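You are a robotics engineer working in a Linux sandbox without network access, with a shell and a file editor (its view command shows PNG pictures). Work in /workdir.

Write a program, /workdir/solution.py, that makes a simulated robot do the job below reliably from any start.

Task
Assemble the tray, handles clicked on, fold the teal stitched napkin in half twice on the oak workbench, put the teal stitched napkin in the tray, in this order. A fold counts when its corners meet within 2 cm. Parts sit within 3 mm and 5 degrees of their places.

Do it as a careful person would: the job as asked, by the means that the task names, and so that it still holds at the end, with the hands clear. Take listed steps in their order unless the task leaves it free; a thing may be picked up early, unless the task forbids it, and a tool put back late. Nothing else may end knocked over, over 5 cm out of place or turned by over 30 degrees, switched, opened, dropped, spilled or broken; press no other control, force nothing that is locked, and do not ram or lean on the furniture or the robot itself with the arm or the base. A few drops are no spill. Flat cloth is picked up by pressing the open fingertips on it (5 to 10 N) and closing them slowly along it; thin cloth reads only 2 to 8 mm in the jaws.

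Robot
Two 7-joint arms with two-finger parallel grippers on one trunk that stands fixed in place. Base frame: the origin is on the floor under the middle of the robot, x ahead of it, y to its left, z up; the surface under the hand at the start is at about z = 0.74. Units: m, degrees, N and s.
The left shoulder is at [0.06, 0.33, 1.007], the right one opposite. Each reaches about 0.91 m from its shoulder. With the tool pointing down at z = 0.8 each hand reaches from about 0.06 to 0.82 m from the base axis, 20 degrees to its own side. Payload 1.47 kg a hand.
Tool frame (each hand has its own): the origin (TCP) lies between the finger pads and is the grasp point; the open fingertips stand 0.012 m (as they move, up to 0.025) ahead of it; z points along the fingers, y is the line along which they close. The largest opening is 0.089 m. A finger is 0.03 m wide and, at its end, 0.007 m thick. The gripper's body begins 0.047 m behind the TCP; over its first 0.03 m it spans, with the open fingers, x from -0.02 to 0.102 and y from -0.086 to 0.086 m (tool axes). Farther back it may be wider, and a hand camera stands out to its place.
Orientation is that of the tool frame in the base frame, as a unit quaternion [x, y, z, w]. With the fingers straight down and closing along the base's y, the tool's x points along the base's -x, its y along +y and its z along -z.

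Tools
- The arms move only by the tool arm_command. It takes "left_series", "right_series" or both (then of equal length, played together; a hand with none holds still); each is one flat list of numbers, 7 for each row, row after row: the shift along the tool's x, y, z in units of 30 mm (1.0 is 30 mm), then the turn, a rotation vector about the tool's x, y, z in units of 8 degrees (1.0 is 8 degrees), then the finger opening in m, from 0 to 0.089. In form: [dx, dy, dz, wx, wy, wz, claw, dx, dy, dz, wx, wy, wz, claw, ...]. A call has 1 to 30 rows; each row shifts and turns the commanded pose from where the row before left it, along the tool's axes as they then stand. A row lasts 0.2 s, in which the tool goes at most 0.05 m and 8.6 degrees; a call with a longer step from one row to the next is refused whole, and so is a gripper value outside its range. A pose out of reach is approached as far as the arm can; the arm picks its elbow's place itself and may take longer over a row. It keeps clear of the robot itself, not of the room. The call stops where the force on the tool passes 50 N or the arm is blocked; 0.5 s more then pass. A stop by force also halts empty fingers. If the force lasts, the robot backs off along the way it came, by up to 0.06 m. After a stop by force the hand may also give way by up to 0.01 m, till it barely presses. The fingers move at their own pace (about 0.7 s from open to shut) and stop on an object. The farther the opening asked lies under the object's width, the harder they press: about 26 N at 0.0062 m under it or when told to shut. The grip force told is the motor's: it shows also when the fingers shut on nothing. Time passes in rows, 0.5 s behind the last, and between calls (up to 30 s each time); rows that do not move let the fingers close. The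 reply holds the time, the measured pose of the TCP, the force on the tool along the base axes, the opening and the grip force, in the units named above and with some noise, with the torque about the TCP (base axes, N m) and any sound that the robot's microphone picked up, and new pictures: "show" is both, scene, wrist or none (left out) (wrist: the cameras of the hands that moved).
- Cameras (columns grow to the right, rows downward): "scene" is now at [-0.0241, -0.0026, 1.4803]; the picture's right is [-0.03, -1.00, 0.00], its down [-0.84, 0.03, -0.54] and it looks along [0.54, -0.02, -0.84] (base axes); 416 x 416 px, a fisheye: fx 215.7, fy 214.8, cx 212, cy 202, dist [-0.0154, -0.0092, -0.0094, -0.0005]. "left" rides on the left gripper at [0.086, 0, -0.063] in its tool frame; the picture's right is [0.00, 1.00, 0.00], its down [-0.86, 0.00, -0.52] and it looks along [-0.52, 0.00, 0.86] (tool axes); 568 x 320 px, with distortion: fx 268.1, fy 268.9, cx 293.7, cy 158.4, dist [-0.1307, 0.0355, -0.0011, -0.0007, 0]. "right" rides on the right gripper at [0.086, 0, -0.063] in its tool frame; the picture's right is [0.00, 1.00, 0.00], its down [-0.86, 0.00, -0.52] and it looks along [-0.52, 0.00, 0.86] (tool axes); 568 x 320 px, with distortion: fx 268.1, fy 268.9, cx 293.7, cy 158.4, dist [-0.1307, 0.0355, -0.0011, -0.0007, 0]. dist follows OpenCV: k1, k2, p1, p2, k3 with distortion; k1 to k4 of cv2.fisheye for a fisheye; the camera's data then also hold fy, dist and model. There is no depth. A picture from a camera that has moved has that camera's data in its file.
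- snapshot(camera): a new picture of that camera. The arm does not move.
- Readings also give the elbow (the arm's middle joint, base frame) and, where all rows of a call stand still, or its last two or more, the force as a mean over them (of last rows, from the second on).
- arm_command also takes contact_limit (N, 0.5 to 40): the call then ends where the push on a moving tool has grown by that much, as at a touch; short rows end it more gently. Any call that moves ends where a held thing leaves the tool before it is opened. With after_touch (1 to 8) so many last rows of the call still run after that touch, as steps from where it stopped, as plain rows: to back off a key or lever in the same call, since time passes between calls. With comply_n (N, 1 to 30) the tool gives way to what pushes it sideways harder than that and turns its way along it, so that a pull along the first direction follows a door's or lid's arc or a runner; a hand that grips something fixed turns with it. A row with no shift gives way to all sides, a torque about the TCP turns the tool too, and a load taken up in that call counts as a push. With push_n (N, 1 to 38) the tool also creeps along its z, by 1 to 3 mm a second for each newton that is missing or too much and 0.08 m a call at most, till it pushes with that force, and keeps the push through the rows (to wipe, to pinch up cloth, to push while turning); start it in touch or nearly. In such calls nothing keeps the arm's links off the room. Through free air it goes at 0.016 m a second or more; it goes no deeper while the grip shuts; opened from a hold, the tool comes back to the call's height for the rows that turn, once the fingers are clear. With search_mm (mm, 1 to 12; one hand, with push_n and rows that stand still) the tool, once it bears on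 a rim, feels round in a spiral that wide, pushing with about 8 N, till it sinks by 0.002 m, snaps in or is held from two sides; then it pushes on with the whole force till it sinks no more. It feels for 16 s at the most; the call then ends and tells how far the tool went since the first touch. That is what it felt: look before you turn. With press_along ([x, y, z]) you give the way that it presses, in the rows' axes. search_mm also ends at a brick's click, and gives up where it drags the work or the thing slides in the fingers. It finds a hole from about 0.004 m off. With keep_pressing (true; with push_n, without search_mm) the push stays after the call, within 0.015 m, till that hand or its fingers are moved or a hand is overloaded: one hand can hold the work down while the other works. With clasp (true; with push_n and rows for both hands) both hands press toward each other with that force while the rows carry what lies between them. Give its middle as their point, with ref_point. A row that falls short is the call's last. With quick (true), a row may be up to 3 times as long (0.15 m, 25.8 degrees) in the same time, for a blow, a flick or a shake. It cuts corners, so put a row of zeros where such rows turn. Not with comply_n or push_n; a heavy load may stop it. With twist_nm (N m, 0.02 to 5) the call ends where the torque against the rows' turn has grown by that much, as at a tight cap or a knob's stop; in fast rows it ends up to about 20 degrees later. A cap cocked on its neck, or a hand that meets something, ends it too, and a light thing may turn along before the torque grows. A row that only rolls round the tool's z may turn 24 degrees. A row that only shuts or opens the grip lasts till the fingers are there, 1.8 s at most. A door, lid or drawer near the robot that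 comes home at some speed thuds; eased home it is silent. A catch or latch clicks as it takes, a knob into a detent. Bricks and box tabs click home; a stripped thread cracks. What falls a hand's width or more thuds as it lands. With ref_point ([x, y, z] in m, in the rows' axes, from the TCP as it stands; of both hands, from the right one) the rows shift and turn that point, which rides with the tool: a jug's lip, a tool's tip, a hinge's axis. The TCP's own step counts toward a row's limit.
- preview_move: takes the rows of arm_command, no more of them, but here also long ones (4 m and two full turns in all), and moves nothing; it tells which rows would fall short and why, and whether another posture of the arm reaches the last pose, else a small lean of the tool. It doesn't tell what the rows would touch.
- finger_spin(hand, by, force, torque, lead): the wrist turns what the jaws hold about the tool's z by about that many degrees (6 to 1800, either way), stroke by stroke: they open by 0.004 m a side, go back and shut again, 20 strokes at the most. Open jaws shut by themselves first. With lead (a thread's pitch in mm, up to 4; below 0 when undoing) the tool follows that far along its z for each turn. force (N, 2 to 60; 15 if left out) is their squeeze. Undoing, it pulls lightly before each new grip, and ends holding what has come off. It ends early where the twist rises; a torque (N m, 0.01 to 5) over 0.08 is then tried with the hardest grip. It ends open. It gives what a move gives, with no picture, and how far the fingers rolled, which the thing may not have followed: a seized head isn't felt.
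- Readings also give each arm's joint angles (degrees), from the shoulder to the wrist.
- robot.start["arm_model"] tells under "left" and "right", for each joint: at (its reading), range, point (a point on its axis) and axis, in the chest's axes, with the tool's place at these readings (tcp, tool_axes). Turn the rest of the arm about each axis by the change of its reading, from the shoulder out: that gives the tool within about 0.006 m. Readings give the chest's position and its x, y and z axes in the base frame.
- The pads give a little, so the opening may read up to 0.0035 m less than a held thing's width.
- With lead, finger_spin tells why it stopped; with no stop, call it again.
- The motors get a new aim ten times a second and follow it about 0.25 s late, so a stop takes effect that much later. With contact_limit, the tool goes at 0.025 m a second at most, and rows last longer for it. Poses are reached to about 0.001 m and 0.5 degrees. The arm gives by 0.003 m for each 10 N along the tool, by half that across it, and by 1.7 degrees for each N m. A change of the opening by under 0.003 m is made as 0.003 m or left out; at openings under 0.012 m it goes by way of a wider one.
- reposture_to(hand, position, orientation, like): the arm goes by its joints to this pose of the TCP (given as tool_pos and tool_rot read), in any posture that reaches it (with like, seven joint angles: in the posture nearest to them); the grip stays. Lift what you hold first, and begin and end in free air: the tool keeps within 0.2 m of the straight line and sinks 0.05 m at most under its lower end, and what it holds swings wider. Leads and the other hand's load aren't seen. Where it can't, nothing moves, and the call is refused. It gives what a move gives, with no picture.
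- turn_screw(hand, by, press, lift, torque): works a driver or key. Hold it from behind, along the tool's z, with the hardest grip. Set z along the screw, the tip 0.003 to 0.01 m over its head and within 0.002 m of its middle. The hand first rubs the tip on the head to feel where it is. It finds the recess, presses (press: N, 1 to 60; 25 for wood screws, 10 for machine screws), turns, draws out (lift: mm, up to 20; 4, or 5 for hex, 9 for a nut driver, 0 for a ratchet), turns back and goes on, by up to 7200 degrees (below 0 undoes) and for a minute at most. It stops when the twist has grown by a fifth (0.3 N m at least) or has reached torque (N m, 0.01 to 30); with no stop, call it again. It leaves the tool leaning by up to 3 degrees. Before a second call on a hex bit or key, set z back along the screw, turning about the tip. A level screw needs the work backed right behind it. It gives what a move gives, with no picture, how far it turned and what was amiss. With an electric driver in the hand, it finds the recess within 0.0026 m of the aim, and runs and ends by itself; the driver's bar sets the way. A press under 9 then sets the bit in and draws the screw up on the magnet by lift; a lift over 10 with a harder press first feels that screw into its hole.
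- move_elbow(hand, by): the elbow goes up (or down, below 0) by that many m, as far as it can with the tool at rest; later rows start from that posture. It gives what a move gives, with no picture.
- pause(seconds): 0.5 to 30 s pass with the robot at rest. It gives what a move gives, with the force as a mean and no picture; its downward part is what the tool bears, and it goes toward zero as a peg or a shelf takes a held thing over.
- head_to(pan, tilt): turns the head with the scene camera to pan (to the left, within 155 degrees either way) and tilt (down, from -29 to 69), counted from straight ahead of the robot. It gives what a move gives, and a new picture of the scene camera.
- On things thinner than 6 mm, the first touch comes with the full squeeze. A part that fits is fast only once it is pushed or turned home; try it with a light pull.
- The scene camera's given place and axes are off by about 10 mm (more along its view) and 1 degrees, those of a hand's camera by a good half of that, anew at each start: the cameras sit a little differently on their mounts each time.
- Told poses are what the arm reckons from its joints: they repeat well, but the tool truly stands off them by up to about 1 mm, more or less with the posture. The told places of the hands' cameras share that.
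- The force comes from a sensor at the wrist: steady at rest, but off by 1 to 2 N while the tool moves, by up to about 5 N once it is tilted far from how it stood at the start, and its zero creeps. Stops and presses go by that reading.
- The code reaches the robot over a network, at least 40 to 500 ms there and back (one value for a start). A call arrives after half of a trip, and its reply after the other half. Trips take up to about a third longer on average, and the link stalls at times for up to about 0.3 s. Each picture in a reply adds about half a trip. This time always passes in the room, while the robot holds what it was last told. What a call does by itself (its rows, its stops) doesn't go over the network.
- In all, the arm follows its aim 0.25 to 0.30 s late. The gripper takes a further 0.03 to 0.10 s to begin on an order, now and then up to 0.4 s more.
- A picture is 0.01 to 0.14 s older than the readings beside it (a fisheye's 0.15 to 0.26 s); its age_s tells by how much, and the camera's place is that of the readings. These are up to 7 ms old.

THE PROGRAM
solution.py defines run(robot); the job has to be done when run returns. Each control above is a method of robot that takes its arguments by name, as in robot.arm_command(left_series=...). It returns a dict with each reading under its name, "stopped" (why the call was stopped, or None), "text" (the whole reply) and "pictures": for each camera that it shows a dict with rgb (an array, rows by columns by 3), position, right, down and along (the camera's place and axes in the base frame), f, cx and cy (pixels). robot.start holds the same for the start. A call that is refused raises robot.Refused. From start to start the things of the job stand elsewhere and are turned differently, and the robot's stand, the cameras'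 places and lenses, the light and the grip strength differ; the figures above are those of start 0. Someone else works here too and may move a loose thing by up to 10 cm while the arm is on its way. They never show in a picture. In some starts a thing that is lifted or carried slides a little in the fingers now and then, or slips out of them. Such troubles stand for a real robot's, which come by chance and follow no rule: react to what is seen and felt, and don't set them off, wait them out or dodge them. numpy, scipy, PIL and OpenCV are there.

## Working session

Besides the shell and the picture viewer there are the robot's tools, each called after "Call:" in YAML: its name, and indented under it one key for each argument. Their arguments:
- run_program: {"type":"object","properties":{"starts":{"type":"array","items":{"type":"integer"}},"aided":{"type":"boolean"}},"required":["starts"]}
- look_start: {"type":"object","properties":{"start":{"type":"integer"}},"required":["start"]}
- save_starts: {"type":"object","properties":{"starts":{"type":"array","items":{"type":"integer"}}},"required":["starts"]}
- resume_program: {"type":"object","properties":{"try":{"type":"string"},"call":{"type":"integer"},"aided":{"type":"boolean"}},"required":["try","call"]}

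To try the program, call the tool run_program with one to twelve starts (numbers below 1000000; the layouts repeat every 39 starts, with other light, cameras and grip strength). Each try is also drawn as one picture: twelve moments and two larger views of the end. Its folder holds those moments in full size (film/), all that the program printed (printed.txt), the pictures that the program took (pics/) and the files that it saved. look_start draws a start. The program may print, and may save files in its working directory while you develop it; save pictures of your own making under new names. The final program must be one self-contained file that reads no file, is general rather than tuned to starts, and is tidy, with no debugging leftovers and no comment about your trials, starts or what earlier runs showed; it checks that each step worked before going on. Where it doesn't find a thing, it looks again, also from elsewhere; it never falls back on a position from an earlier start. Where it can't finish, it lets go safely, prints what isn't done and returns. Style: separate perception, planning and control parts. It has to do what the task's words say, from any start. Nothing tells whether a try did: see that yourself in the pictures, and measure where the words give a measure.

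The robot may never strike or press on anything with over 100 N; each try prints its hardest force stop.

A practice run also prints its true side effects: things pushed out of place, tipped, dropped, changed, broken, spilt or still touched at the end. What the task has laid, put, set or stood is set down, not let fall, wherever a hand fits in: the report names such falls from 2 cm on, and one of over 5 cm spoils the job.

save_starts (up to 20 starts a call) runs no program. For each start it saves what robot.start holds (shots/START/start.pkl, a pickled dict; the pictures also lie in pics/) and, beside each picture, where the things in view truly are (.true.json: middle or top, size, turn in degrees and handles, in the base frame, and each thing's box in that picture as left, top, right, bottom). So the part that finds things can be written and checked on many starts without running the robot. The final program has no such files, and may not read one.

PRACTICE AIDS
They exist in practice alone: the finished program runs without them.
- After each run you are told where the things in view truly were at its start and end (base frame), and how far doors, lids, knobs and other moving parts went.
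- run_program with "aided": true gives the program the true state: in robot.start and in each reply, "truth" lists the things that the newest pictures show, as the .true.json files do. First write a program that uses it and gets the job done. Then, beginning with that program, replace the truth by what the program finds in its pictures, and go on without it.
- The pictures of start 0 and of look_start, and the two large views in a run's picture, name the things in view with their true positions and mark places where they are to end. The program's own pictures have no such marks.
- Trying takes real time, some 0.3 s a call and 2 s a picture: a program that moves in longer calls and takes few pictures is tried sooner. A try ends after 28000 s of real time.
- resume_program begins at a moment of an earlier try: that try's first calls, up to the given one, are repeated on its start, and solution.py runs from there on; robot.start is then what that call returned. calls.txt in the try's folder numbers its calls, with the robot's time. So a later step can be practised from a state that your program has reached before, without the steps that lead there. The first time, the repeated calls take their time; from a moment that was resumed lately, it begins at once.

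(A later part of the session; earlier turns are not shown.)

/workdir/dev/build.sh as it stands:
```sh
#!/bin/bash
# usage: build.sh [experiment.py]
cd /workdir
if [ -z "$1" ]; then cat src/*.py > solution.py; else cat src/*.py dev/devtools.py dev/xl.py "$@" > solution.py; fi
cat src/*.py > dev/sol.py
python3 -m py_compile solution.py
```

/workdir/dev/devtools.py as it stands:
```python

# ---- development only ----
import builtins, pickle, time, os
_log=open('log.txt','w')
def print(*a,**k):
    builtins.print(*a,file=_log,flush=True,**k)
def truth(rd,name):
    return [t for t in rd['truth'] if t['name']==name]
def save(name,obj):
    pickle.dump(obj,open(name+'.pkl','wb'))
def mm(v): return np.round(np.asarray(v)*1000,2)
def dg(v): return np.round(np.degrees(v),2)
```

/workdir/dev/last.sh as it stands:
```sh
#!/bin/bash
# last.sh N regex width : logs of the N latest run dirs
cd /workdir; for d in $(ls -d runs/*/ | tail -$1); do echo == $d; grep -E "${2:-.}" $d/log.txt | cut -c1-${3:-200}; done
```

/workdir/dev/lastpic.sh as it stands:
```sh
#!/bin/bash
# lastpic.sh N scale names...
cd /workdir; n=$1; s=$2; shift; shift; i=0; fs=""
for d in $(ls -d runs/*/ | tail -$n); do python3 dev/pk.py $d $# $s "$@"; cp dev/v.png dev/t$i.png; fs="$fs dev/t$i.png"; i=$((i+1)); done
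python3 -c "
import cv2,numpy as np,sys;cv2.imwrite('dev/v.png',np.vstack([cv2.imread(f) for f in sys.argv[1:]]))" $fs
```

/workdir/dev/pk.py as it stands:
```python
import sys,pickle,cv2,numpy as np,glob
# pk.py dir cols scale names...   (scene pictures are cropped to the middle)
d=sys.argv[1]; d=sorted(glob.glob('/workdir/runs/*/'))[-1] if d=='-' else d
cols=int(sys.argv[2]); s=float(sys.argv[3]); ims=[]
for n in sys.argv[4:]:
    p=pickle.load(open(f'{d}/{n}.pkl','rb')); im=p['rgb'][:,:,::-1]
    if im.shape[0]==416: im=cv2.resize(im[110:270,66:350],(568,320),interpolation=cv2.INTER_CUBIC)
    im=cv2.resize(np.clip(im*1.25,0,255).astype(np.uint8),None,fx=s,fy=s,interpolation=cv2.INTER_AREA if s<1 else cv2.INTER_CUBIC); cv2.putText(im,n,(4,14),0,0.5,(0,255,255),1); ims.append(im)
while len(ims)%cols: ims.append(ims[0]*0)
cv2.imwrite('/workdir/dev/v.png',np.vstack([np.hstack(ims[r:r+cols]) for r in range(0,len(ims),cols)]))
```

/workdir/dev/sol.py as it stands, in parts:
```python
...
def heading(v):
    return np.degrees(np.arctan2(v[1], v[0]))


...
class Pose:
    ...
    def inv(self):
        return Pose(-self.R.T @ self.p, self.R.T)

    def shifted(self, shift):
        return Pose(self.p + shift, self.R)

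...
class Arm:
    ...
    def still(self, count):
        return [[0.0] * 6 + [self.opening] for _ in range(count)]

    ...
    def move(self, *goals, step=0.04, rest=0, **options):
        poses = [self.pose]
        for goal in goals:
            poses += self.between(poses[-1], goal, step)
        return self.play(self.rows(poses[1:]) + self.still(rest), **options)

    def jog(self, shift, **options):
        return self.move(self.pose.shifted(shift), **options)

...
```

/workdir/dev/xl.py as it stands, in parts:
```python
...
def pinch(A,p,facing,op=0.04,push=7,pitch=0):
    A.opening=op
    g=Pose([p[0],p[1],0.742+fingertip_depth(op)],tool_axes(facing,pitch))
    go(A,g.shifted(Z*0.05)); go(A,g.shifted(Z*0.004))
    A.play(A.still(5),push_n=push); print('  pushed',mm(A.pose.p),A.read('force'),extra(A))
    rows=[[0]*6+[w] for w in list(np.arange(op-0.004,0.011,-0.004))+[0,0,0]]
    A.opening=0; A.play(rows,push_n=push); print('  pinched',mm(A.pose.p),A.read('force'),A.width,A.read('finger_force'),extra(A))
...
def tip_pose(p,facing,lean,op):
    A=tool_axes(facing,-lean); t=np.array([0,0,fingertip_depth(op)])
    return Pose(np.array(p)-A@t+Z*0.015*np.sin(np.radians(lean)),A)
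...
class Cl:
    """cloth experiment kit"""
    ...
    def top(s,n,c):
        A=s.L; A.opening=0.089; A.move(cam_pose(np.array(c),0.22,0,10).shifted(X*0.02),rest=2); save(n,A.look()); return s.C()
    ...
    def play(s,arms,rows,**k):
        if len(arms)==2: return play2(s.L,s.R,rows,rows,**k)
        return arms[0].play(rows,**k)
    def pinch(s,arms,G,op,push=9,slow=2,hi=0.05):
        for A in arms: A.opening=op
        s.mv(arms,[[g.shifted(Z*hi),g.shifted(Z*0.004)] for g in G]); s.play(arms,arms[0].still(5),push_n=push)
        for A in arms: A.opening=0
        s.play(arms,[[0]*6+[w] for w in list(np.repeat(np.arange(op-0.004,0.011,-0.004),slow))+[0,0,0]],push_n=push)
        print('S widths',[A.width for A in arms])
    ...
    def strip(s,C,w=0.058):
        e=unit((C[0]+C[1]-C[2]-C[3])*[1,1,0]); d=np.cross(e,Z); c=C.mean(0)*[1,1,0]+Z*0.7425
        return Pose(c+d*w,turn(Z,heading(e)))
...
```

Call:
resume_program:
  try: "runs/021_start1"
  call: 19
  aided: true

```text
start 1: the program ran to its end; ended at 94 s after 12 calls; force stops 0; side effects: none; picture: runs/022_start1/film.png
truly, at the start (base frame, m): notched tray side middle [0.588, -0.17, 0.767], turned 0.0 degrees; plain tray side middle [0.588, -0.216, 0.763], turned 0.0 degrees; notched tray side middle [0.588, -0.262, 0.767], turned 0.0 degrees; plain tray side middle [0.588, -0.308, 0.763], turned 0.0 degrees; brass handle middle [0.636, -0.119, 0.758], turned -125.0 degrees; brass handle middle [0.58, -0.384, 0.75], turned 47.0 degrees; teal stitched napkin middle [0.62, 0.289, 0.741], its own corners [[0.699, 0.128, 0.741], [0.779, 0.359, 0.742], [0.547, 0.443, 0.741], [0.467, 0.212, 0.743]], 100% lying open; oak workbench top [0.598, -0.34, 0.74], turned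 -90.0 degrees; tray top [0.588, -0.025, 0.754], turned -90.0 degrees; napkin tray middle [0.588, -0.025, 0.75], turned -90.0 degrees
truly, at the end (base frame, m): notched tray side middle [0.588, -0.17, 0.767], turned 0.0 degrees; plain tray side middle [0.588, -0.216, 0.763], turned 0.0 degrees; notched tray side middle [0.588, -0.262, 0.767], turned 0.0 degrees; plain tray side middle [0.588, -0.308, 0.763], turned 0.0 degrees; brass handle middle [0.636, -0.119, 0.758], turned -125.0 degrees; brass handle middle [0.58, -0.384, 0.75], turned 47.0 degrees; teal stitched napkin middle [0.417, 0.204, 0.745], its own corners [[0.377, 0.277, 0.743], [0.372, 0.274, 0.742], [0.383, 0.282, 0.741], [0.382, 0.275, 0.747]], 26% lying open; oak workbench top [0.598, -0.34, 0.74], turned -90.0 degrees; tray top [0.588, -0.025, 0.754], turned -90.0 degrees; tray parts board middle [0.588, -0.16, 0.751], turned -90.0 degrees; napkin tray middle [0.588, -0.025, 0.75], turned -90.0 degrees
```

Call:
resume_program:
  try: "runs/021_start1"
  call: 19
  aided: true

```text
start 1: the program ran to its end; ended at 92 s after 12 calls; force stops 0; side effects: none; picture: runs/023_start1/film.png
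truly, at the start (base frame, m): notched tray side middle [0.588, -0.17, 0.767], turned 0.0 degrees; plain tray side middle [0.588, -0.216, 0.763], turned 0.0 degrees; notched tray side middle [0.588, -0.262, 0.767], turned 0.0 degrees; plain tray side middle [0.588, -0.308, 0.763], turned 0.0 degrees; brass handle middle [0.636, -0.119, 0.758], turned -125.0 degrees; brass handle middle [0.58, -0.384, 0.75], turned 47.0 degrees; teal stitched napkin middle [0.62, 0.289, 0.741], its own corners [[0.699, 0.128, 0.741], [0.779, 0.359, 0.742], [0.547, 0.443, 0.741], [0.467, 0.212, 0.743]], 100% lying open; oak workbench top [0.598, -0.34, 0.74], turned -90.0 degrees; tray top [0.588, -0.025, 0.754], turned -90.0 degrees; napkin tray middle [0.588, -0.025, 0.75], turned -90.0 degrees
truly, at the end (base frame, m): notched tray side middle [0.588, -0.17, 0.767], turned 0.0 degrees; plain tray side middle [0.588, -0.216, 0.763], turned 0.0 degrees; notched tray side middle [0.588, -0.262, 0.767], turned 0.0 degrees; plain tray side middle [0.588, -0.308, 0.763], turned 0.0 degrees; brass handle middle [0.636, -0.119, 0.758], turned -125.0 degrees; brass handle middle [0.58, -0.384, 0.75], turned 47.0 degrees; teal stitched napkin middle [0.414, 0.218, 0.75], its own corners [[0.336, 0.158, 0.741], [0.346, 0.318, 0.741], [0.365, 0.246, 0.743], [0.383, 0.248, 0.744]], 30% lying open; oak workbench top [0.598, -0.34, 0.74], turned -90.0 degrees; tray top [0.588, -0.025, 0.754], turned -90.0 degrees; tray parts board middle [0.588, -0.16, 0.751], turned -90.0 degrees; napkin tray middle [0.588, -0.025, 0.75], turned -90.0 degrees
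```

Call:
resume_program:
  try: "runs/021_start1"
  call: 19
  aided: true

```text
start 1: the program ran to its end; ended at 94 s after 12 calls; force stops 0; side effects: none; picture: runs/024_start1/film.png
truly, at the start (base frame, m): notched tray side middle [0.588, -0.17, 0.767], turned 0.0 degrees; plain tray side middle [0.588, -0.216, 0.763], turned 0.0 degrees; notched tray side middle [0.588, -0.262, 0.767], turned 0.0 degrees; plain tray side middle [0.588, -0.308, 0.763], turned 0.0 degrees; brass handle middle [0.636, -0.119, 0.758], turned -125.0 degrees; brass handle middle [0.58, -0.384, 0.75], turned 47.0 degrees; teal stitched napkin middle [0.62, 0.289, 0.741], its own corners [[0.699, 0.128, 0.741], [0.779, 0.359, 0.742], [0.547, 0.443, 0.741], [0.467, 0.212, 0.743]], 100% lying open; oak workbench top [0.598, -0.34, 0.74], turned -90.0 degrees; tray top [0.588, -0.025, 0.754], turned -90.0 degrees; napkin tray middle [0.588, -0.025, 0.75], turned -90.0 degrees
truly, at the end (base frame, m): notched tray side middle [0.588, -0.17, 0.767], turned 0.0 degrees; plain tray side middle [0.588, -0.216, 0.763], turned 0.0 degrees; notched tray side middle [0.588, -0.262, 0.767], turned 0.0 degrees; plain tray side middle [0.588, -0.308, 0.763], turned 0.0 degrees; brass handle middle [0.636, -0.119, 0.758], turned -125.0 degrees; brass handle middle [0.58, -0.384, 0.75], turned 47.0 degrees; teal stitched napkin middle [0.427, 0.207, 0.75], its own corners [[0.374, 0.247, 0.742], [0.374, 0.261, 0.742], [0.392, 0.262, 0.741], [0.384, 0.255, 0.744]], 22% lying open; oak workbench top [0.598, -0.34, 0.74], turned -90.0 degrees; tray top [0.588, -0.025, 0.754], turned -90.0 degrees; tray parts board middle [0.588, -0.16, 0.751], turned -90.0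 degrees; napkin tray middle [0.588, -0.025, 0.75], turned -90.0 degrees
```

Call:
resume_program:
  try: "runs/021_start1"
  call: 19
  aided: true

```text
start 1: the program ran to its end; ended at 119 s after 22 calls; force stops 0; side effects: none; picture: runs/025_start1/film.png
truly, at the start (base frame, m): notched tray side middle [0.588, -0.17, 0.767], turned 0.0 degrees; plain tray side middle [0.588, -0.216, 0.763], turned 0.0 degrees; notched tray side middle [0.588, -0.262, 0.767], turned 0.0 degrees; plain tray side middle [0.588, -0.308, 0.763], turned 0.0 degrees; brass handle middle [0.636, -0.119, 0.758], turned -125.0 degrees; brass handle middle [0.58, -0.384, 0.75], turned 47.0 degrees; teal stitched napkin middle [0.62, 0.289, 0.741], its own corners [[0.699, 0.128, 0.741], [0.779, 0.359, 0.742], [0.547, 0.443, 0.741], [0.467, 0.212, 0.743]], 100% lying open; oak workbench top [0.598, -0.34, 0.74], turned -90.0 degrees; tray top [0.588, -0.025, 0.754], turned -90.0 degrees; napkin tray middle [0.588, -0.025, 0.75], turned -90.0 degrees
truly, at the end (base frame, m): notched tray side middle [0.588, -0.17, 0.767], turned 0.0 degrees; plain tray side middle [0.588, -0.216, 0.763], turned 0.0 degrees; notched tray side middle [0.588, -0.262, 0.767], turned 0.0 degrees; plain tray side middle [0.588, -0.308, 0.763], turned 0.0 degrees; brass handle middle [0.636, -0.119, 0.758], turned -125.0 degrees; brass handle middle [0.58, -0.384, 0.75], turned 47.0 degrees; teal stitched napkin middle [0.428, 0.182, 0.746], its own corners [[0.36, 0.194, 0.757], [0.349, 0.203, 0.744], [0.375, 0.25, 0.741], [0.37, 0.242, 0.746]], 29% lying open; oak workbench top [0.598, -0.34, 0.74], turned -90.0 degrees; tray top [0.588, -0.025, 0.754], turned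 -90.0 degrees; tray parts board middle [0.588, -0.16, 0.751], turned -90.0 degrees; napkin tray middle [0.588, -0.025, 0.75], turned -90.0 degrees
```

```bash
cd /workdir && dev/last.sh 4 'VARIANT|RESULT|^S |reach' 170; dev/lastpic.sh 4 0.6 w1 p2 w2
```

```text
== runs/022_start1/
VARIANT off=0.03
S widths [0.0067]
S pinch [[-25, 11, 0], [-30, 14, 0], [25, 10, 0], [27, 10, 0]]
S hang [[-3, 94, -100], [6, 90, -98], [-6, 93, -97], [-17, 86, -91]]
RESULT2 13.6 [[-98, 84, -2], [-87, 92, -3], [-93, 87, -1], [-88, 85, 3]] 0.766
== runs/023_start1/
VARIANT off=0.04
S widths [0.0075]
S pinch [[-25, 14, 0], [-28, 16, 0], [25, 15, 0], [29, 17, 0]]
S hang [[8, 127, -131], [-6, 66, -107], [8, -33, -131], [-16, 66, -100]]
RESULT2 160.3 [[-124, 128, -3], [-105, 56, -1], [-134, -32, -3], [-87, 58, 0]] 0.775
== runs/024_start1/
VARIANT off=0.036,op=0.065
S widths [0.0035]
S pinch [[-36, 16, 0], [-42, 20, 1], [38, 21, 0], [45, 22, 1]]
S hang [[-5, 76, -102], [0, 70, -93], [-5, 62, -101], [-11, 64, -92]]
RESULT2 23.4 [[-96, 71, -2], [-78, 72, -3], [-96, 57, -2], [-86, 65, 0]] 0.779
== runs/025_start1/
VARIANT two=1
S spun [[121, 58, -2], [123, 58, -1], [-123, 58, -2], [-121, 58, 1]]
S widths [0.0072, 0.0081]
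S pinch [[-17, 0, 0], [-18, 0, 0], [22, 3, 0], [24, 3, 0]]
S hang [[12, 27, -129], [10, 63, -108], [11, 17, -122], [-2, 45, -105]]
RESULT2 58.0 [[-121, 13, 0], [-95, 60, -3], [-110, 4, 13], [-100, 52, 2]] 0.762
```

View /workdir/dev/v.png

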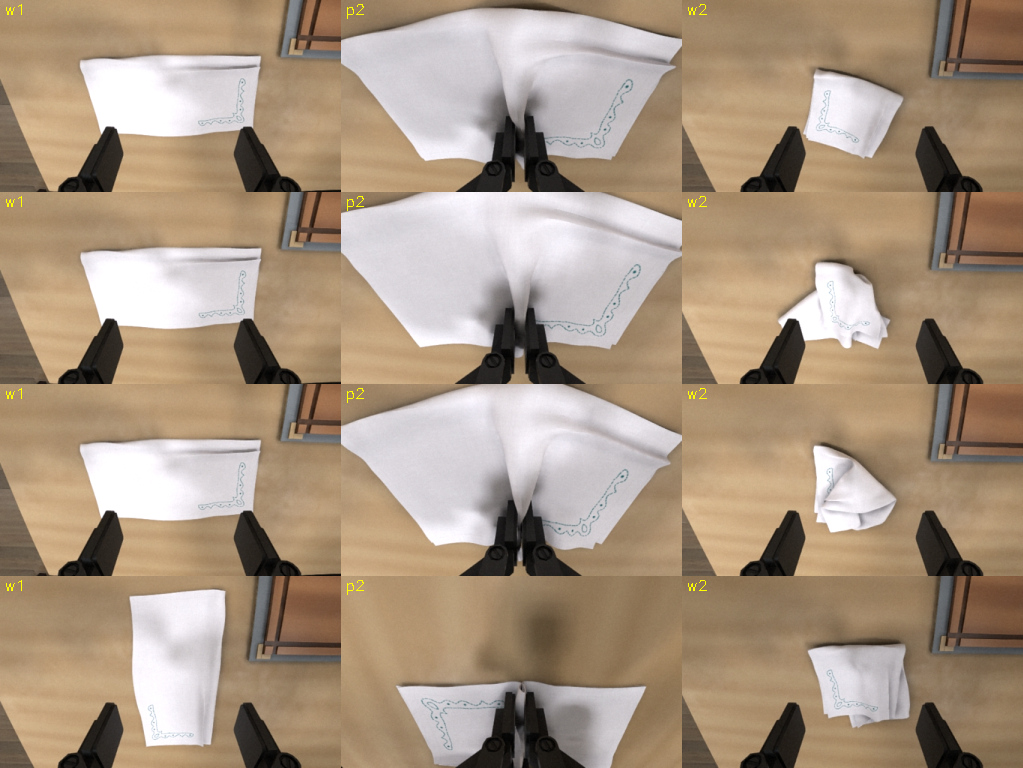

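```bash
cd /workdir && cat > dev/x_n9.py <<'EOF'
def run(robot):
    v=dict(seed=0); K=Cl(robot,v,[1,2,0,3]); L,R=K.L,K.R; rng=np.random.default_rng(v['seed'])
    for t in range(14):
        C=K.C(); F0=K.strip(C); loc=F0.inv()(C)
        op=rng.choice([0.04,0.05,0.06]); off=rng.choice([0.02,0.03,0.04]); sh=rng.uniform(-0.01,0.01); push=rng.choice([5,9]); re=rng.choice([0,1])
        g=tip_pose(F0([sh,off,0]),heading(-F0.R[:,1]),0,op)
        K.pinch([L],[g],op,push,hi=0.03); w0=L.width; d0=F0.inv()(K.C())-loc
        if re:
            L.play([[0]*6+[w] for w in (0.014,0.014,0.014,0,0,0,0)],push_n=3)
        w1=L.width
        p=L.pose; L.move(p.shifted(Z*0.06),step=0.015,rest=6); d1=F0.inv()(K.C())-loc; w2=L.width
        print('T',t,'op',op,'off',off,'sh',round(sh*1000),'push',push,'re',re,'w',mm([w0,w1,w2]).tolist(),'pinch',np.round(d0[:,0]*1000).tolist(),'lift',np.round(d1[:,0]*1000).tolist(),'state',np.round((loc[[0,2]]-loc[[1,3]])[:,:2]*1000).tolist(),round(1000*(loc[0,0]-loc[2,0])))
        L.move(p.shifted(Z*0.002),step=0.015); L.play(L.still(3),push_n=4)
        L.play([[0]*6+[w] for w in np.arange(0.012,0.0891,0.004)],push_n=4); L.opening=0.089; L.jog(Z*0.03)
        for k in range(2):
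            C=K.C(); F0=K.strip(C)
            if np.linalg.norm(C[0]-C[2])>0.238 and np.linalg.norm(C[1]-C[3])>0.238: break
            L.opening=0.03; g=tip_pose(F0([0,0.025,0]),heading(-F0.R[:,1]),0,0.06); L.opening=0.05; L.move(g.shifted(Z*0.02),g.shifted(Z*0.006)); L.play(L.still(4),push_n=4)
            L.play([[0]*6+[w] for w in np.arange(0.052,0.0891,0.004)],push_n=4); L.opening=0.089; L.jog(Z*0.03)
        C=K.C()
        if max(np.linalg.norm((C[0]-C[1])[:2]),np.linalg.norm((C[2]-C[3])[:2]))>0.025: break
    K.top('w2',C.mean(0))
EOF
printf 'seed=0\nseed=1\nseed=2\n' > dev/queue.txt; dev/build.sh dev/x_n9.py
```

```text
(no output)
```

Call:
resume_program:
  try: "runs/021_start1"
  call: 19
  aided: true

```text
start 1: the program ran to its end; ended at 106 s after 18 calls; force stops 0; side effects: none; picture: runs/026_start1/film.png
truly, at the start (base frame, m): notched tray side middle [0.588, -0.17, 0.767], turned 0.0 degrees; plain tray side middle [0.588, -0.216, 0.763], turned 0.0 degrees; notched tray side middle [0.588, -0.262, 0.767], turned 0.0 degrees; plain tray side middle [0.588, -0.308, 0.763], turned 0.0 degrees; brass handle middle [0.636, -0.119, 0.758], turned -125.0 degrees; brass handle middle [0.58, -0.384, 0.75], turned 47.0 degrees; teal stitched napkin middle [0.62, 0.289, 0.741], its own corners [[0.699, 0.128, 0.741], [0.779, 0.359, 0.742], [0.547, 0.443, 0.741], [0.467, 0.212, 0.743]], 100% lying open; oak workbench top [0.598, -0.34, 0.74], turned -90.0 degrees; tray top [0.588, -0.025, 0.754], turned -90.0 degrees; napkin tray middle [0.588, -0.025, 0.75], turned -90.0 degrees
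truly, at the end (base frame, m): notched tray side middle [0.588, -0.17, 0.767], turned 0.0 degrees; plain tray side middle [0.588, -0.216, 0.763], turned 0.0 degrees; notched tray side middle [0.588, -0.262, 0.767], turned 0.0 degrees; plain tray side middle [0.588, -0.308, 0.763], turned 0.0 degrees; brass handle middle [0.636, -0.119, 0.758], turned -125.0 degrees; brass handle middle [0.58, -0.384, 0.75], turned 47.0 degrees; teal stitched napkin middle [0.401, 0.25, 0.745], its own corners [[0.326, 0.167, 0.741], [0.331, 0.318, 0.741], [0.354, 0.366, 0.741], [0.326, 0.169, 0.744]], 44% lying open; oak workbench top [0.598, -0.34, 0.74], turned -90.0 degrees; tray top [0.588, -0.025, 0.754], turned -90.0 degrees; tray parts board middle [0.588, -0.16, 0.751], turned -90.0 degrees; napkin tray middle [0.588, -0.025, 0.75], turned -90.0 degrees
```

Call:
resume_program:
  try: "runs/021_start1"
  call: 19
  aided: true

```text
start 1: the program ran to its end; ended at 100 s after 18 calls; force stops 0; side effects: none; picture: runs/027_start1/film.png
truly, at the start (base frame, m): notched tray side middle [0.588, -0.17, 0.767], turned 0.0 degrees; plain tray side middle [0.588, -0.216, 0.763], turned 0.0 degrees; notched tray side middle [0.588, -0.262, 0.767], turned 0.0 degrees; plain tray side middle [0.588, -0.308, 0.763], turned 0.0 degrees; brass handle middle [0.636, -0.119, 0.758], turned -125.0 degrees; brass handle middle [0.58, -0.384, 0.75], turned 47.0 degrees; teal stitched napkin middle [0.62, 0.289, 0.741], its own corners [[0.699, 0.128, 0.741], [0.779, 0.359, 0.742], [0.547, 0.443, 0.741], [0.467, 0.212, 0.743]], 100% lying open; oak workbench top [0.598, -0.34, 0.74], turned -90.0 degrees; tray top [0.588, -0.025, 0.754], turned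 -90.0 degrees; napkin tray middle [0.588, -0.025, 0.75], turned -90.0 degrees
truly, at the end (base frame, m): notched tray side middle [0.588, -0.17, 0.767], turned 0.0 degrees; plain tray side middle [0.588, -0.216, 0.763], turned 0.0 degrees; notched tray side middle [0.588, -0.262, 0.767], turned 0.0 degrees; plain tray side middle [0.588, -0.308, 0.763], turned 0.0 degrees; brass handle middle [0.636, -0.119, 0.758], turned -125.0 degrees; brass handle middle [0.58, -0.384, 0.75], turned 47.0 degrees; teal stitched napkin middle [0.41, 0.225, 0.743], its own corners [[0.363, 0.094, 0.741], [0.343, 0.328, 0.741], [0.343, 0.316, 0.742], [0.34, 0.122, 0.743]], 51% lying open; oak workbench top [0.598, -0.34, 0.74], turned -90.0 degrees; tray top [0.588, -0.025, 0.754], turned -90.0 degrees; tray parts board middle [0.588, -0.16, 0.751], turned -90.0 degrees; napkin tray middle [0.588, -0.025, 0.75], turned -90.0 degrees
```

```bash
cd /workdir; dev/last.sh 2 '^T ' 200
```

```text
== runs/026_start1/
T 0 op 0.06 off 0.03 sh -5 push 5 re 0 w [3.2, 3.2, 3.2] pinch [-29.0, -35.0, 34.0, 38.0] lift [-62.0, -71.0, 70.0, 71.0] state [[-2.0, 1.0], [-3.0, 0.0]] 245
== runs/027_start1/
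T 0 op 0.05 off 0.03 sh 9 push 5 re 0 w [7.5, 7.5, 7.5] pinch [-24.0, -27.0, 22.0, 26.0] lift [-24.0, -71.0, 20.0, 68.0] state [[-2.0, 1.0], [-3.0, 0.0]] 245
```

```bash
cd /workdir && for d in runs/01[789]_*; do grep -E "VARIANT|RESULT2" $d/log.txt | cut -c1-110 | tr '\n' ' '; grep pinched $d/log.txt | tail -1 | cut -c1-100; done; cat > dev/x_n9.py <<'EOF'
def run(robot):
    v=dict(seed=0); K=Cl(robot,v,[1,2,0,3]); L,R=K.L,K.R; rng=np.random.default_rng(v['seed'])
    for t in range(24):
        C=K.C(); F0=K.strip(C); loc=F0.inv()(C)
        op=rng.choice([0.04,0.05,0.06,0.07]); off=rng.choice([0.02,0.03,0.04]); sh=rng.uniform(-0.01,0.01); push=rng.choice([5,9])
        g=tip_pose(F0([sh,off,0]),heading(-F0.R[:,1]),0,op)
        K.pinch([L],[g],op,push,hi=0.03,slow=1); w0=L.width; d0=F0.inv()(K.C())-loc
        L.play([[0]*6+[w] for w in (0.014,0.014,0.014,0,0,0,0)],push_n=3)
        w1=L.width
        print('T',t,'op',op,'off',off,'sh',round(sh*1000),'push',push,'w',mm([w0,w1]).tolist(),'pinch',np.round(d0[:,0]*1000).tolist(),'state',np.round((loc[[0,2]]-loc[[1,3]])[:,:2]*1000).tolist(),round(1000*(loc[0,0]-loc[2,0])))
        L.play([[0]*6+[w] for w in np.arange(0.012,op+0.0121,0.004)],push_n=6); L.opening=op+0.012; L.jog(Z*0.03)
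        C=K.C()
        if max(np.linalg.norm((C[0]-C[1])[:2]),np.linalg.norm((C[2]-C[3])[:2]))>0.025: break
    K.top('w2',C.mean(0))
EOF
printf 'seed=0\nseed=1\nseed=2\n' > dev/queue.txt; dev/build.sh dev/x_n9.py
```

```text
VARIANT two=0 RESULT2 23.5 [[6.25, 12.75], [-3.75, -5.25], [-3.75, 2.75], [1.25, -10.25]]   pinched [496.2 -16.  766.7] [-0.8, 0.7, 7.3] 0.0072 13.2 []
VARIANT two=1 RESULT2 80.0 [[11.0, -4.75], [33.0, 27.25], [-23.0, 9.25], [-21.0, -31.75]]   pinched [494.6 -12.2 767.1] [-0.6, 0.8, 7.5] 0.0064 14.2 []
VARIANT ten=0.002 RESULT2 61.5 [[-89, -66, -3], [-81, -76, -3], [-109, -45, -3], [-52, -22, -4]]   pinched [375.5  38.7 766.6] [-0.5, 0.4, 7.9] 0.0035 4.2 []
VARIANT ten=0.003,op=0.05,op2=0.055 RESULT2 22.6 [[-95, -46, -2], [-93, -53, -2], [-109, -37, -3], [-96, -51, -3]]   pinched [379.1  41.1 766.2] [-0.7, -0.8, 7.3] 0.0033 6.0 []
VARIANT ten=0.003,op=0.05,op2=0.055 RESULT2 21.3 [[-91, -52, -2], [-92, -58, -2], [-106, -42, -3], [-93, -56, -3]]   pinched [429.7  39.5 766.2] [-0.4, -0.4, 8.1] 0.0032 5.5 []
VARIANT ten=0.002 RESULT2 25.0 [[-95, -55, -2], [-102, -52, 0], [-115, -47, -3], [-95, -62, -3]]   pinched [372.9  38.2 766.6] [0.0, -1.0, 6.8] 0.0047 7.2 []
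```

Call:
resume_program:
  try: "runs/021_start1"
  call: 19
  aided: true

```text
start 1: the program ran to its end; ended at 576 s after 146 calls; force stops 0; side effects: none; picture: runs/028_start1/film.png
truly, at the start (base frame, m): notched tray side middle [0.588, -0.17, 0.767], turned 0.0 degrees; plain tray side middle [0.588, -0.216, 0.763], turned 0.0 degrees; notched tray side middle [0.588, -0.262, 0.767], turned 0.0 degrees; plain tray side middle [0.588, -0.308, 0.763], turned 0.0 degrees; brass handle middle [0.636, -0.119, 0.758], turned -125.0 degrees; brass handle middle [0.58, -0.384, 0.75], turned 47.0 degrees; teal stitched napkin middle [0.62, 0.289, 0.741], its own corners [[0.699, 0.128, 0.741], [0.779, 0.359, 0.742], [0.547, 0.443, 0.741], [0.467, 0.212, 0.743]], 100% lying open; oak workbench top [0.598, -0.34, 0.74], turned -90.0 degrees; tray top [0.588, -0.025, 0.754], turned -90.0 degrees; napkin tray middle [0.588, -0.025, 0.75], turned -90.0 degrees
truly, at the end (base frame, m): notched tray side middle [0.588, -0.17, 0.767], turned 0.0 degrees; plain tray side middle [0.588, -0.216, 0.763], turned 0.0 degrees; notched tray side middle [0.588, -0.262, 0.767], turned 0.0 degrees; plain tray side middle [0.588, -0.308, 0.763], turned 0.0 degrees; brass handle middle [0.636, -0.119, 0.758], turned -125.0 degrees; brass handle middle [0.58, -0.384, 0.75], turned 47.0 degrees; teal stitched napkin middle [0.423, 0.245, 0.743], its own corners [[0.368, 0.121, 0.741], [0.375, 0.365, 0.741], [0.37, 0.365, 0.741], [0.361, 0.127, 0.744]], 51% lying open; oak workbench top [0.598, -0.34, 0.74], turned -90.0 degrees; tray top [0.588, -0.025, 0.754], turned -90.0 degrees; tray parts board middle [0.588, -0.16, 0.751], turned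 -90.0 degrees; napkin tray middle [0.588, -0.025, 0.75], turned -90.0 degrees
```

Call:
resume_program:
  try: "runs/021_start1"
  call: 19
  aided: true

```text
start 1: the program ran to its end; ended at 661 s after 146 calls; force stops 0; side effects: none; picture: runs/029_start1/film.png
truly, at the start (base frame, m): notched tray side middle [0.588, -0.17, 0.767], turned 0.0 degrees; plain tray side middle [0.588, -0.216, 0.763], turned 0.0 degrees; notched tray side middle [0.588, -0.262, 0.767], turned 0.0 degrees; plain tray side middle [0.588, -0.308, 0.763], turned 0.0 degrees; brass handle middle [0.636, -0.119, 0.758], turned -125.0 degrees; brass handle middle [0.58, -0.384, 0.75], turned 47.0 degrees; teal stitched napkin middle [0.62, 0.289, 0.741], its own corners [[0.699, 0.128, 0.741], [0.779, 0.359, 0.742], [0.547, 0.443, 0.741], [0.467, 0.212, 0.743]], 100% lying open; oak workbench top [0.598, -0.34, 0.74], turned -90.0 degrees; tray top [0.588, -0.025, 0.754], turned -90.0 degrees; napkin tray middle [0.588, -0.025, 0.75], turned -90.0 degrees
truly, at the end (base frame, m): notched tray side middle [0.588, -0.17, 0.767], turned 0.0 degrees; plain tray side middle [0.588, -0.216, 0.763], turned 0.0 degrees; notched tray side middle [0.588, -0.262, 0.767], turned 0.0 degrees; plain tray side middle [0.588, -0.308, 0.763], turned 0.0 degrees; brass handle middle [0.636, -0.119, 0.758], turned -125.0 degrees; brass handle middle [0.58, -0.384, 0.75], turned 47.0 degrees; teal stitched napkin middle [0.414, 0.241, 0.743], its own corners [[0.349, 0.123, 0.741], [0.376, 0.366, 0.741], [0.366, 0.363, 0.741], [0.345, 0.126, 0.744]], 52% lying open; oak workbench top [0.598, -0.34, 0.74], turned -90.0 degrees; tray top [0.588, -0.025, 0.754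], turned -90.0 degrees; tray parts board middle [0.588, -0.16, 0.751], turned -90.0 degrees; napkin tray middle [0.588, -0.025, 0.75], turned -90.0 degrees
```

```bash
cd /workdir; dev/last.sh 2 '^T ' 200
```

```text
== runs/028_start1/
T 0 op 0.07 off 0.03 sh -5 push 5 w [5.5, 4.3] pinch [-33.0, -40.0, 34.0, 43.0] state [[-2.0, 1.0], [-3.0, 0.0]] 245
T 1 op 0.04 off 0.02 sh 6 push 5 w [3.5, 4.3] pinch [-21.0, -21.0, 15.0, 20.0] state [[-0.0, -2.0], [-4.0, -1.0]] 242
T 2 op 0.06 off 0.04 sh 2 push 9 w [7.2, 3.5] pinch [-33.0, -34.0, 31.0, 34.0] state [[-1.0, -1.0], [-5.0, -1.0]] 241
T 3 op 0.06 off 0.03 sh 9 push 9 w [8.4, 8.1] pinch [-31.0, -31.0, 31.0, 35.0] state [[-1.0, -1.0], [-4.0, -2.0]] 239
T 4 op 0.05 off 0.04 sh -10 push 5 w [7.2, 7.2] pinch [-25.0, -27.0, 21.0, 25.0] state [[-3.0, 0.0], [-5.0, -3.0]] 240
T 5 op 0.07 off 0.03 sh 5 push 5 w [6.7, 6.7] pinch [-35.0, -38.0, 36.0, 38.0] state [[-2.0, -1.0], [-5.0, -3.0]] 240
T 6 op 0.07 off 0.02 sh 7 push 5 w [3.2, 3.2] pinch [-35.0, -36.0, 31.0, 35.0] state [[-4.0, 0.0], [-3.0, -3.0]] 237
T 7 op 0.06 off 0.02 sh -2 push 5 w [3.5, 3.2] pinch [-36.0, -35.0, 28.0, 30.0] state [[-5.0, 1.0], [-5.0, -5.0]] 238
T 8 op 0.05 off 0.02 sh -8 push 5 w [2.3, 2.3] pinch [-21.0, -25.0, 24.0, 27.0] state [[-5.0, 1.0], [-6.0, -5.0]] 237
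T 9 op 0.06 off 0.03 sh 2 push 9 w [6.1, 6.7] pinch [-29.0, -31.0, 28.0, 30.0] state [[0.0, -4.0], [-3.0, -4.0]] 242
T 10 op 0.07 off 0.03 sh 10 push 9 w [8.1, 7.2] pinch [-33.0, -33.0, 31.0, 32.0] state [[1.0, -5.0], [-2.0, -3.0]] 242
T 11 op 0.07 off 0.03 sh 3 push 9 w [6.4, 2.3] pinch [-33.0, -35.0, 32.0, 33.0] state [[-1.0, -4.0], [-3.0, -4.0]] 238
T 12 op 0.07 off 0.04 sh -2 push 9 w [2.9, 2.9] pinch [-37.0, -41.0, 34.0, 36.0] state [[-1.0, -5.0], [-5.0, -7.0]] 241
T 13 op 0.04 off 0.03 sh 1 push 9 w [3.2, 2.3] pinch [-20.0, -20.0, 19.0, 19.0] state [[-1.0, -4.0], [-7.0, -8.0]] 240
T 14 op 0.05 off 0.02 sh 0 push 9 w [2.3, 2.3] pinch [-25.0, -26.0, 24.0, 25.0] state [[1.0, -5.0], [-6.0, -8.0]] 242
T 15 op 0.07 off 0.02 sh -3 push 9 w [2.3, 3.5] pinch [-37.0, -38.0, 31.0, 33.0] state [[2.0, -5.0], [-6.0, -7.0]] 243
T 16 op 0.06 off 0.03 sh -4 push 9 w [2.9, 2.9] pinch [-32.0, -35.0, 30.0, 32.0] state [[1.0, -6.0], [-7.0, -7.0]] 243
T 17 op 0.06 off 0.03 sh -2 push 5 w [4.9, 2.9] pinch [-29.0, -30.0, 27.0, 28.0] state [[2.0, -7.0], [-6.0, -6.0]] 244
T 18 op 0.05 off 0.04 sh -5 push 9 w [2.9, 2.9] pinch [-25.0, -28.0, 24.0, 26.0] state [[-1.0, -5.0], [-6.0, -7.0]] 243
T 19 op 0.06 off 0.02 sh 7 push 5 w [3.2, 2.3] pinch [-23.0, -25.0, 29.0, 32.0] state [[0.0, -6.0], [-6.0, -8.0]] 243
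T 20 op 0.05 off 0.04 sh -5 push 9 w [2.9, 3.2] pinch [-27.0, -29.0, 25.0, 27.0] state [[0.0, -7.0], [-5.0, -6.0]] 244
T 21 op 0.07 off 0.02 sh -3 push 5 w [7.5, 6.7] pinch [-33.0, -34.0, 30.0, 32.0] state [[0.0, -5.0], [-6.0, -7.0]] 243
T 22 op 0.06 off 0.02 sh -1 push 9 w [2.9, 2.9] pinch [-29.0, -32.0, 26.0, 26.0] state [[0.0, -5.0], [-7.0, -7.0]] 243
T 23 op 0.07 off 0.04 sh -9 push 5 w [7.5, 2.9] pinch [-39.0, -39.0, 34.0, 37.0] state [[1.0, -6.0], [-5.0, -6.0]] 244
== runs/029_start1/
T 0 op 0.05 off 0.03 sh 9 push 5 w [7.2, 7.2] pinch [-25.0, -28.0, 22.0, 26.0] state [[-2.0, 1.0], [-3.0, 0.0]] 245
T 1 op 0.04 off 0.04 sh -4 push 9 w [3.5, 2.9] pinch [-24.0, -24.0, 19.0, 22.0] state [[-3.0, 1.0], [-4.0, -1.0]] 244
T 2 op 0.07 off 0.03 sh 7 push 5 w [5.5, 4.3] pinch [-33.0, -37.0, 30.0, 37.0] state [[-3.0, 1.0], [-3.0, 1.0]] 242
T 3 op 0.05 off 0.03 sh -9 push 9 w [7.5, 7.2] pinch [-25.0, -27.0, 24.0, 24.0] state [[-3.0, 0.0], [-6.0, -3.0]] 244
T 4 op 0.07 off 0.04 sh 1 push 9 w [6.7, 6.7] pinch [-39.0, -41.0, 35.0, 39.0] state [[-2.0, 0.0], [-5.0, -2.0]] 244
T 5 op 0.05 off 0.03 sh -4 push 9 w [4.1, 2.3] pinch [-22.0, -31.0, 25.0, 26.0] state [[-3.0, 0.0], [-4.0, -2.0]] 240
T 6 op 0.04 off 0.03 sh -7 push 5 w [3.5, 2.3] pinch [-20.0, -20.0, 19.0, 22.0] state [[7.0, -8.0], [-1.0, 1.0]] 243
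T 7 op 0.05 off 0.04 sh -5 push 5 w [7.2, 7.2] pinch [-23.0, -25.0, 24.0, 25.0] state [[6.0, -8.0], [0.0, 1.0]] 243
T 8 op 0.04 off 0.04 sh -4 push 5 w [3.5, 4.1] pinch [-21.0, -21.0, 21.0, 25.0] state [[8.0, -8.0], [3.0, 3.0]] 242
T 9 op 0.05 off 0.02 sh 9 push 9 w [4.9, 2.9] pinch [-22.0, -23.0, 23.0, 24.0] state [[6.0, -8.0], [2.0, 4.0]] 241
T 10 op 0.04 off 0.04 sh 1 push 9 w [3.5, 2.9] pinch [-17.0, -24.0, 19.0, 19.0] state [[4.0, -7.0], [0.0, 2.0]] 241
T 11 op 0.05 off 0.04 sh 9 push 5 w [6.7, 2.9] pinch [-21.0, -26.0, 24.0, 25.0] state [[8.0, -10.0], [0.0, 3.0]] 242
T 12 op 0.05 off 0.03 sh -8 push 5 w [6.7, 3.2] pinch [-23.0, -27.0, 21.0, 25.0] state [[5.0, -9.0], [-0.0, 3.0]] 242
T 13 op 0.06 off 0.03 sh 2 push 9 w [4.9, 4.3] pinch [-30.0, -30.0, 30.0, 32.0] state [[7.0, -11.0], [1.0, 1.0]] 243
T 14 op 0.07 off 0.04 sh -9 push 9 w [6.4, 3.5] pinch [-37.0, -39.0, 31.0, 34.0] state [[4.0, -9.0], [1.0, 1.0]] 242
T 15 op 0.06 off 0.04 sh -9 push 5 w [3.2, 2.9] pinch [-35.0, -36.0, 31.0, 38.0] state [[3.0, -7.0], [1.0, 1.0]] 242
T 16 op 0.05 off 0.03 sh 7 push 5 w [7.2, 6.7] pinch [-26.0, -27.0, 23.0, 27.0] state [[3.0, -7.0], [-1.0, -1.0]] 241
T 17 op 0.06 off 0.04 sh 7 push 5 w [5.5, 6.1] pinch [-32.0, -33.0, 32.0, 34.0] state [[1.0, -6.0], [-3.0, -3.0]] 241
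T 18 op 0.06 off 0.03 sh 0 push 9 w [3.5, 3.5] pinch [-31.0, -35.0, 28.0, 33.0] state [[0.0, -6.0], [-2.0, -2.0]] 241
T 19 op 0.07 off 0.02 sh 6 push 5 w [6.7, 2.3] pinch [-32.0, -33.0, 32.0, 32.0] state [[-2.0, -4.0], [-5.0, -4.0]] 242
T 20 op 0.04 off 0.04 sh 6 push 9 w [4.9, 2.9] pinch [-21.0, -23.0, 19.0, 21.0] state [[-1.0, -4.0], [-4.0, -4.0]] 243
T 21 op 0.04 off 0.03 sh -6 push 9 w [3.2, 2.3] pinch [-18.0, -25.0, 19.0, 22.0] state [[-1.0, -5.0], [-6.0, -5.0]] 243
T 22 op 0.05 off 0.02 sh 7 push 9 w [2.3, 2.9] pinch [-25.0, -28.0, 23.0, 25.0] state [[3.0, -7.0], [-6.0, -5.0]] 240
T 23 op 0.07 off 0.04 sh -1 push 9 w [2.9, 2.9] pinch [-36.0, -45.0, 30.0, 34.0] state [[4.0, -10.0], [-3.0, -3.0]] 245
```

```bash
cd /workdir && for d in runs/00[89]* runs/02*; do echo $d $(stat -c '%w' $d | cut -c12-19) $(stat -c '%y' $d/log.txt | cut -c12-19) $(stat -c '%y' $d/film.png | cut -c12-19) $(tail -1 $d/calls.txt|cut -c1-30); done; nproc; ps aux --sort=-%cpu | head -5 | cut -c1-150
```

```text
runs/008_start0 14:23:38 14:24:33 00:00:00 28 49.9 s snapshot
runs/008_start22 14:23:39 14:24:38 00:00:00 28 54.9 s snapshot
runs/008_start24 14:23:40 14:24:29 00:00:00 23 46.2 s snapshot
runs/008_start9 14:23:38 14:24:35 00:00:00 28 50.4 s snapshot
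runs/009_start0 14:27:46 14:30:06 00:00:00 67 95.8 s snapshot
runs/020_start0 15:17:33 15:21:24 00:00:00 53 130.7 s snapshot
runs/020_start11 15:17:34 15:21:17 00:00:00 53 130.4 s snapshot
runs/020_start12 15:17:34 15:21:52 00:00:00 53 135.3 s snapshot
runs/020_start2 15:17:34 15:21:11 00:00:00 53 122.4 s snapshot
runs/021_start0 15:24:50 15:29:31 00:00:00 47 141.0 s snapshot
runs/021_start1 15:24:51 15:29:20 00:00:00 37 125.0 s snapshot
runs/021_start2 15:24:51 15:29:02 00:00:00 37 119.5 s snapshot
runs/021_start4 15:24:50 15:30:09 00:00:00 51 155.6 s snapshot
runs/022_start1 15:33:48 15:36:29 00:00:00 31 93.7 s snapshot
runs/023_start1 15:36:49 15:38:04 00:00:00 31 92.1 s snapshot
runs/024_start1 15:38:24 15:39:37 00:00:00 31 93.9 s snapshot
runs/025_start1 15:39:56 15:41:45 00:00:00 41 118.5 s snapshot
runs/026_start1 15:43:20 15:44:26 00:00:00 37 106.1 s snapshot
runs/027_start1 15:45:44 15:46:30 00:00:00 37 99.9 s snapshot
runs/028_start1 15:48:18 16:09:36 00:00:00 165 576.2 s snapshot
runs/029_start1 16:10:35 16:30:55 00:00:00 165 661.1 s snapshot
2
USER       PID %CPU %MEM    VSZ   RSS TTY      STAT START   TIME COMMAND
agent     3872  6.7  0.0   5568  2780 ?        S    16:32   0:00 bash /dev/fd/3
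root         1  0.3  0.3  65060 13184 ?        S<Ll 13:58   0:30 /process_api --firecracker-init --addr 0.0.0.0:2024 --max-ws-buffer-size 32768 --bloc
root      3734  0.1  0.0      0     0 ?        I    16:31   0:00 [kdamond.0]
```

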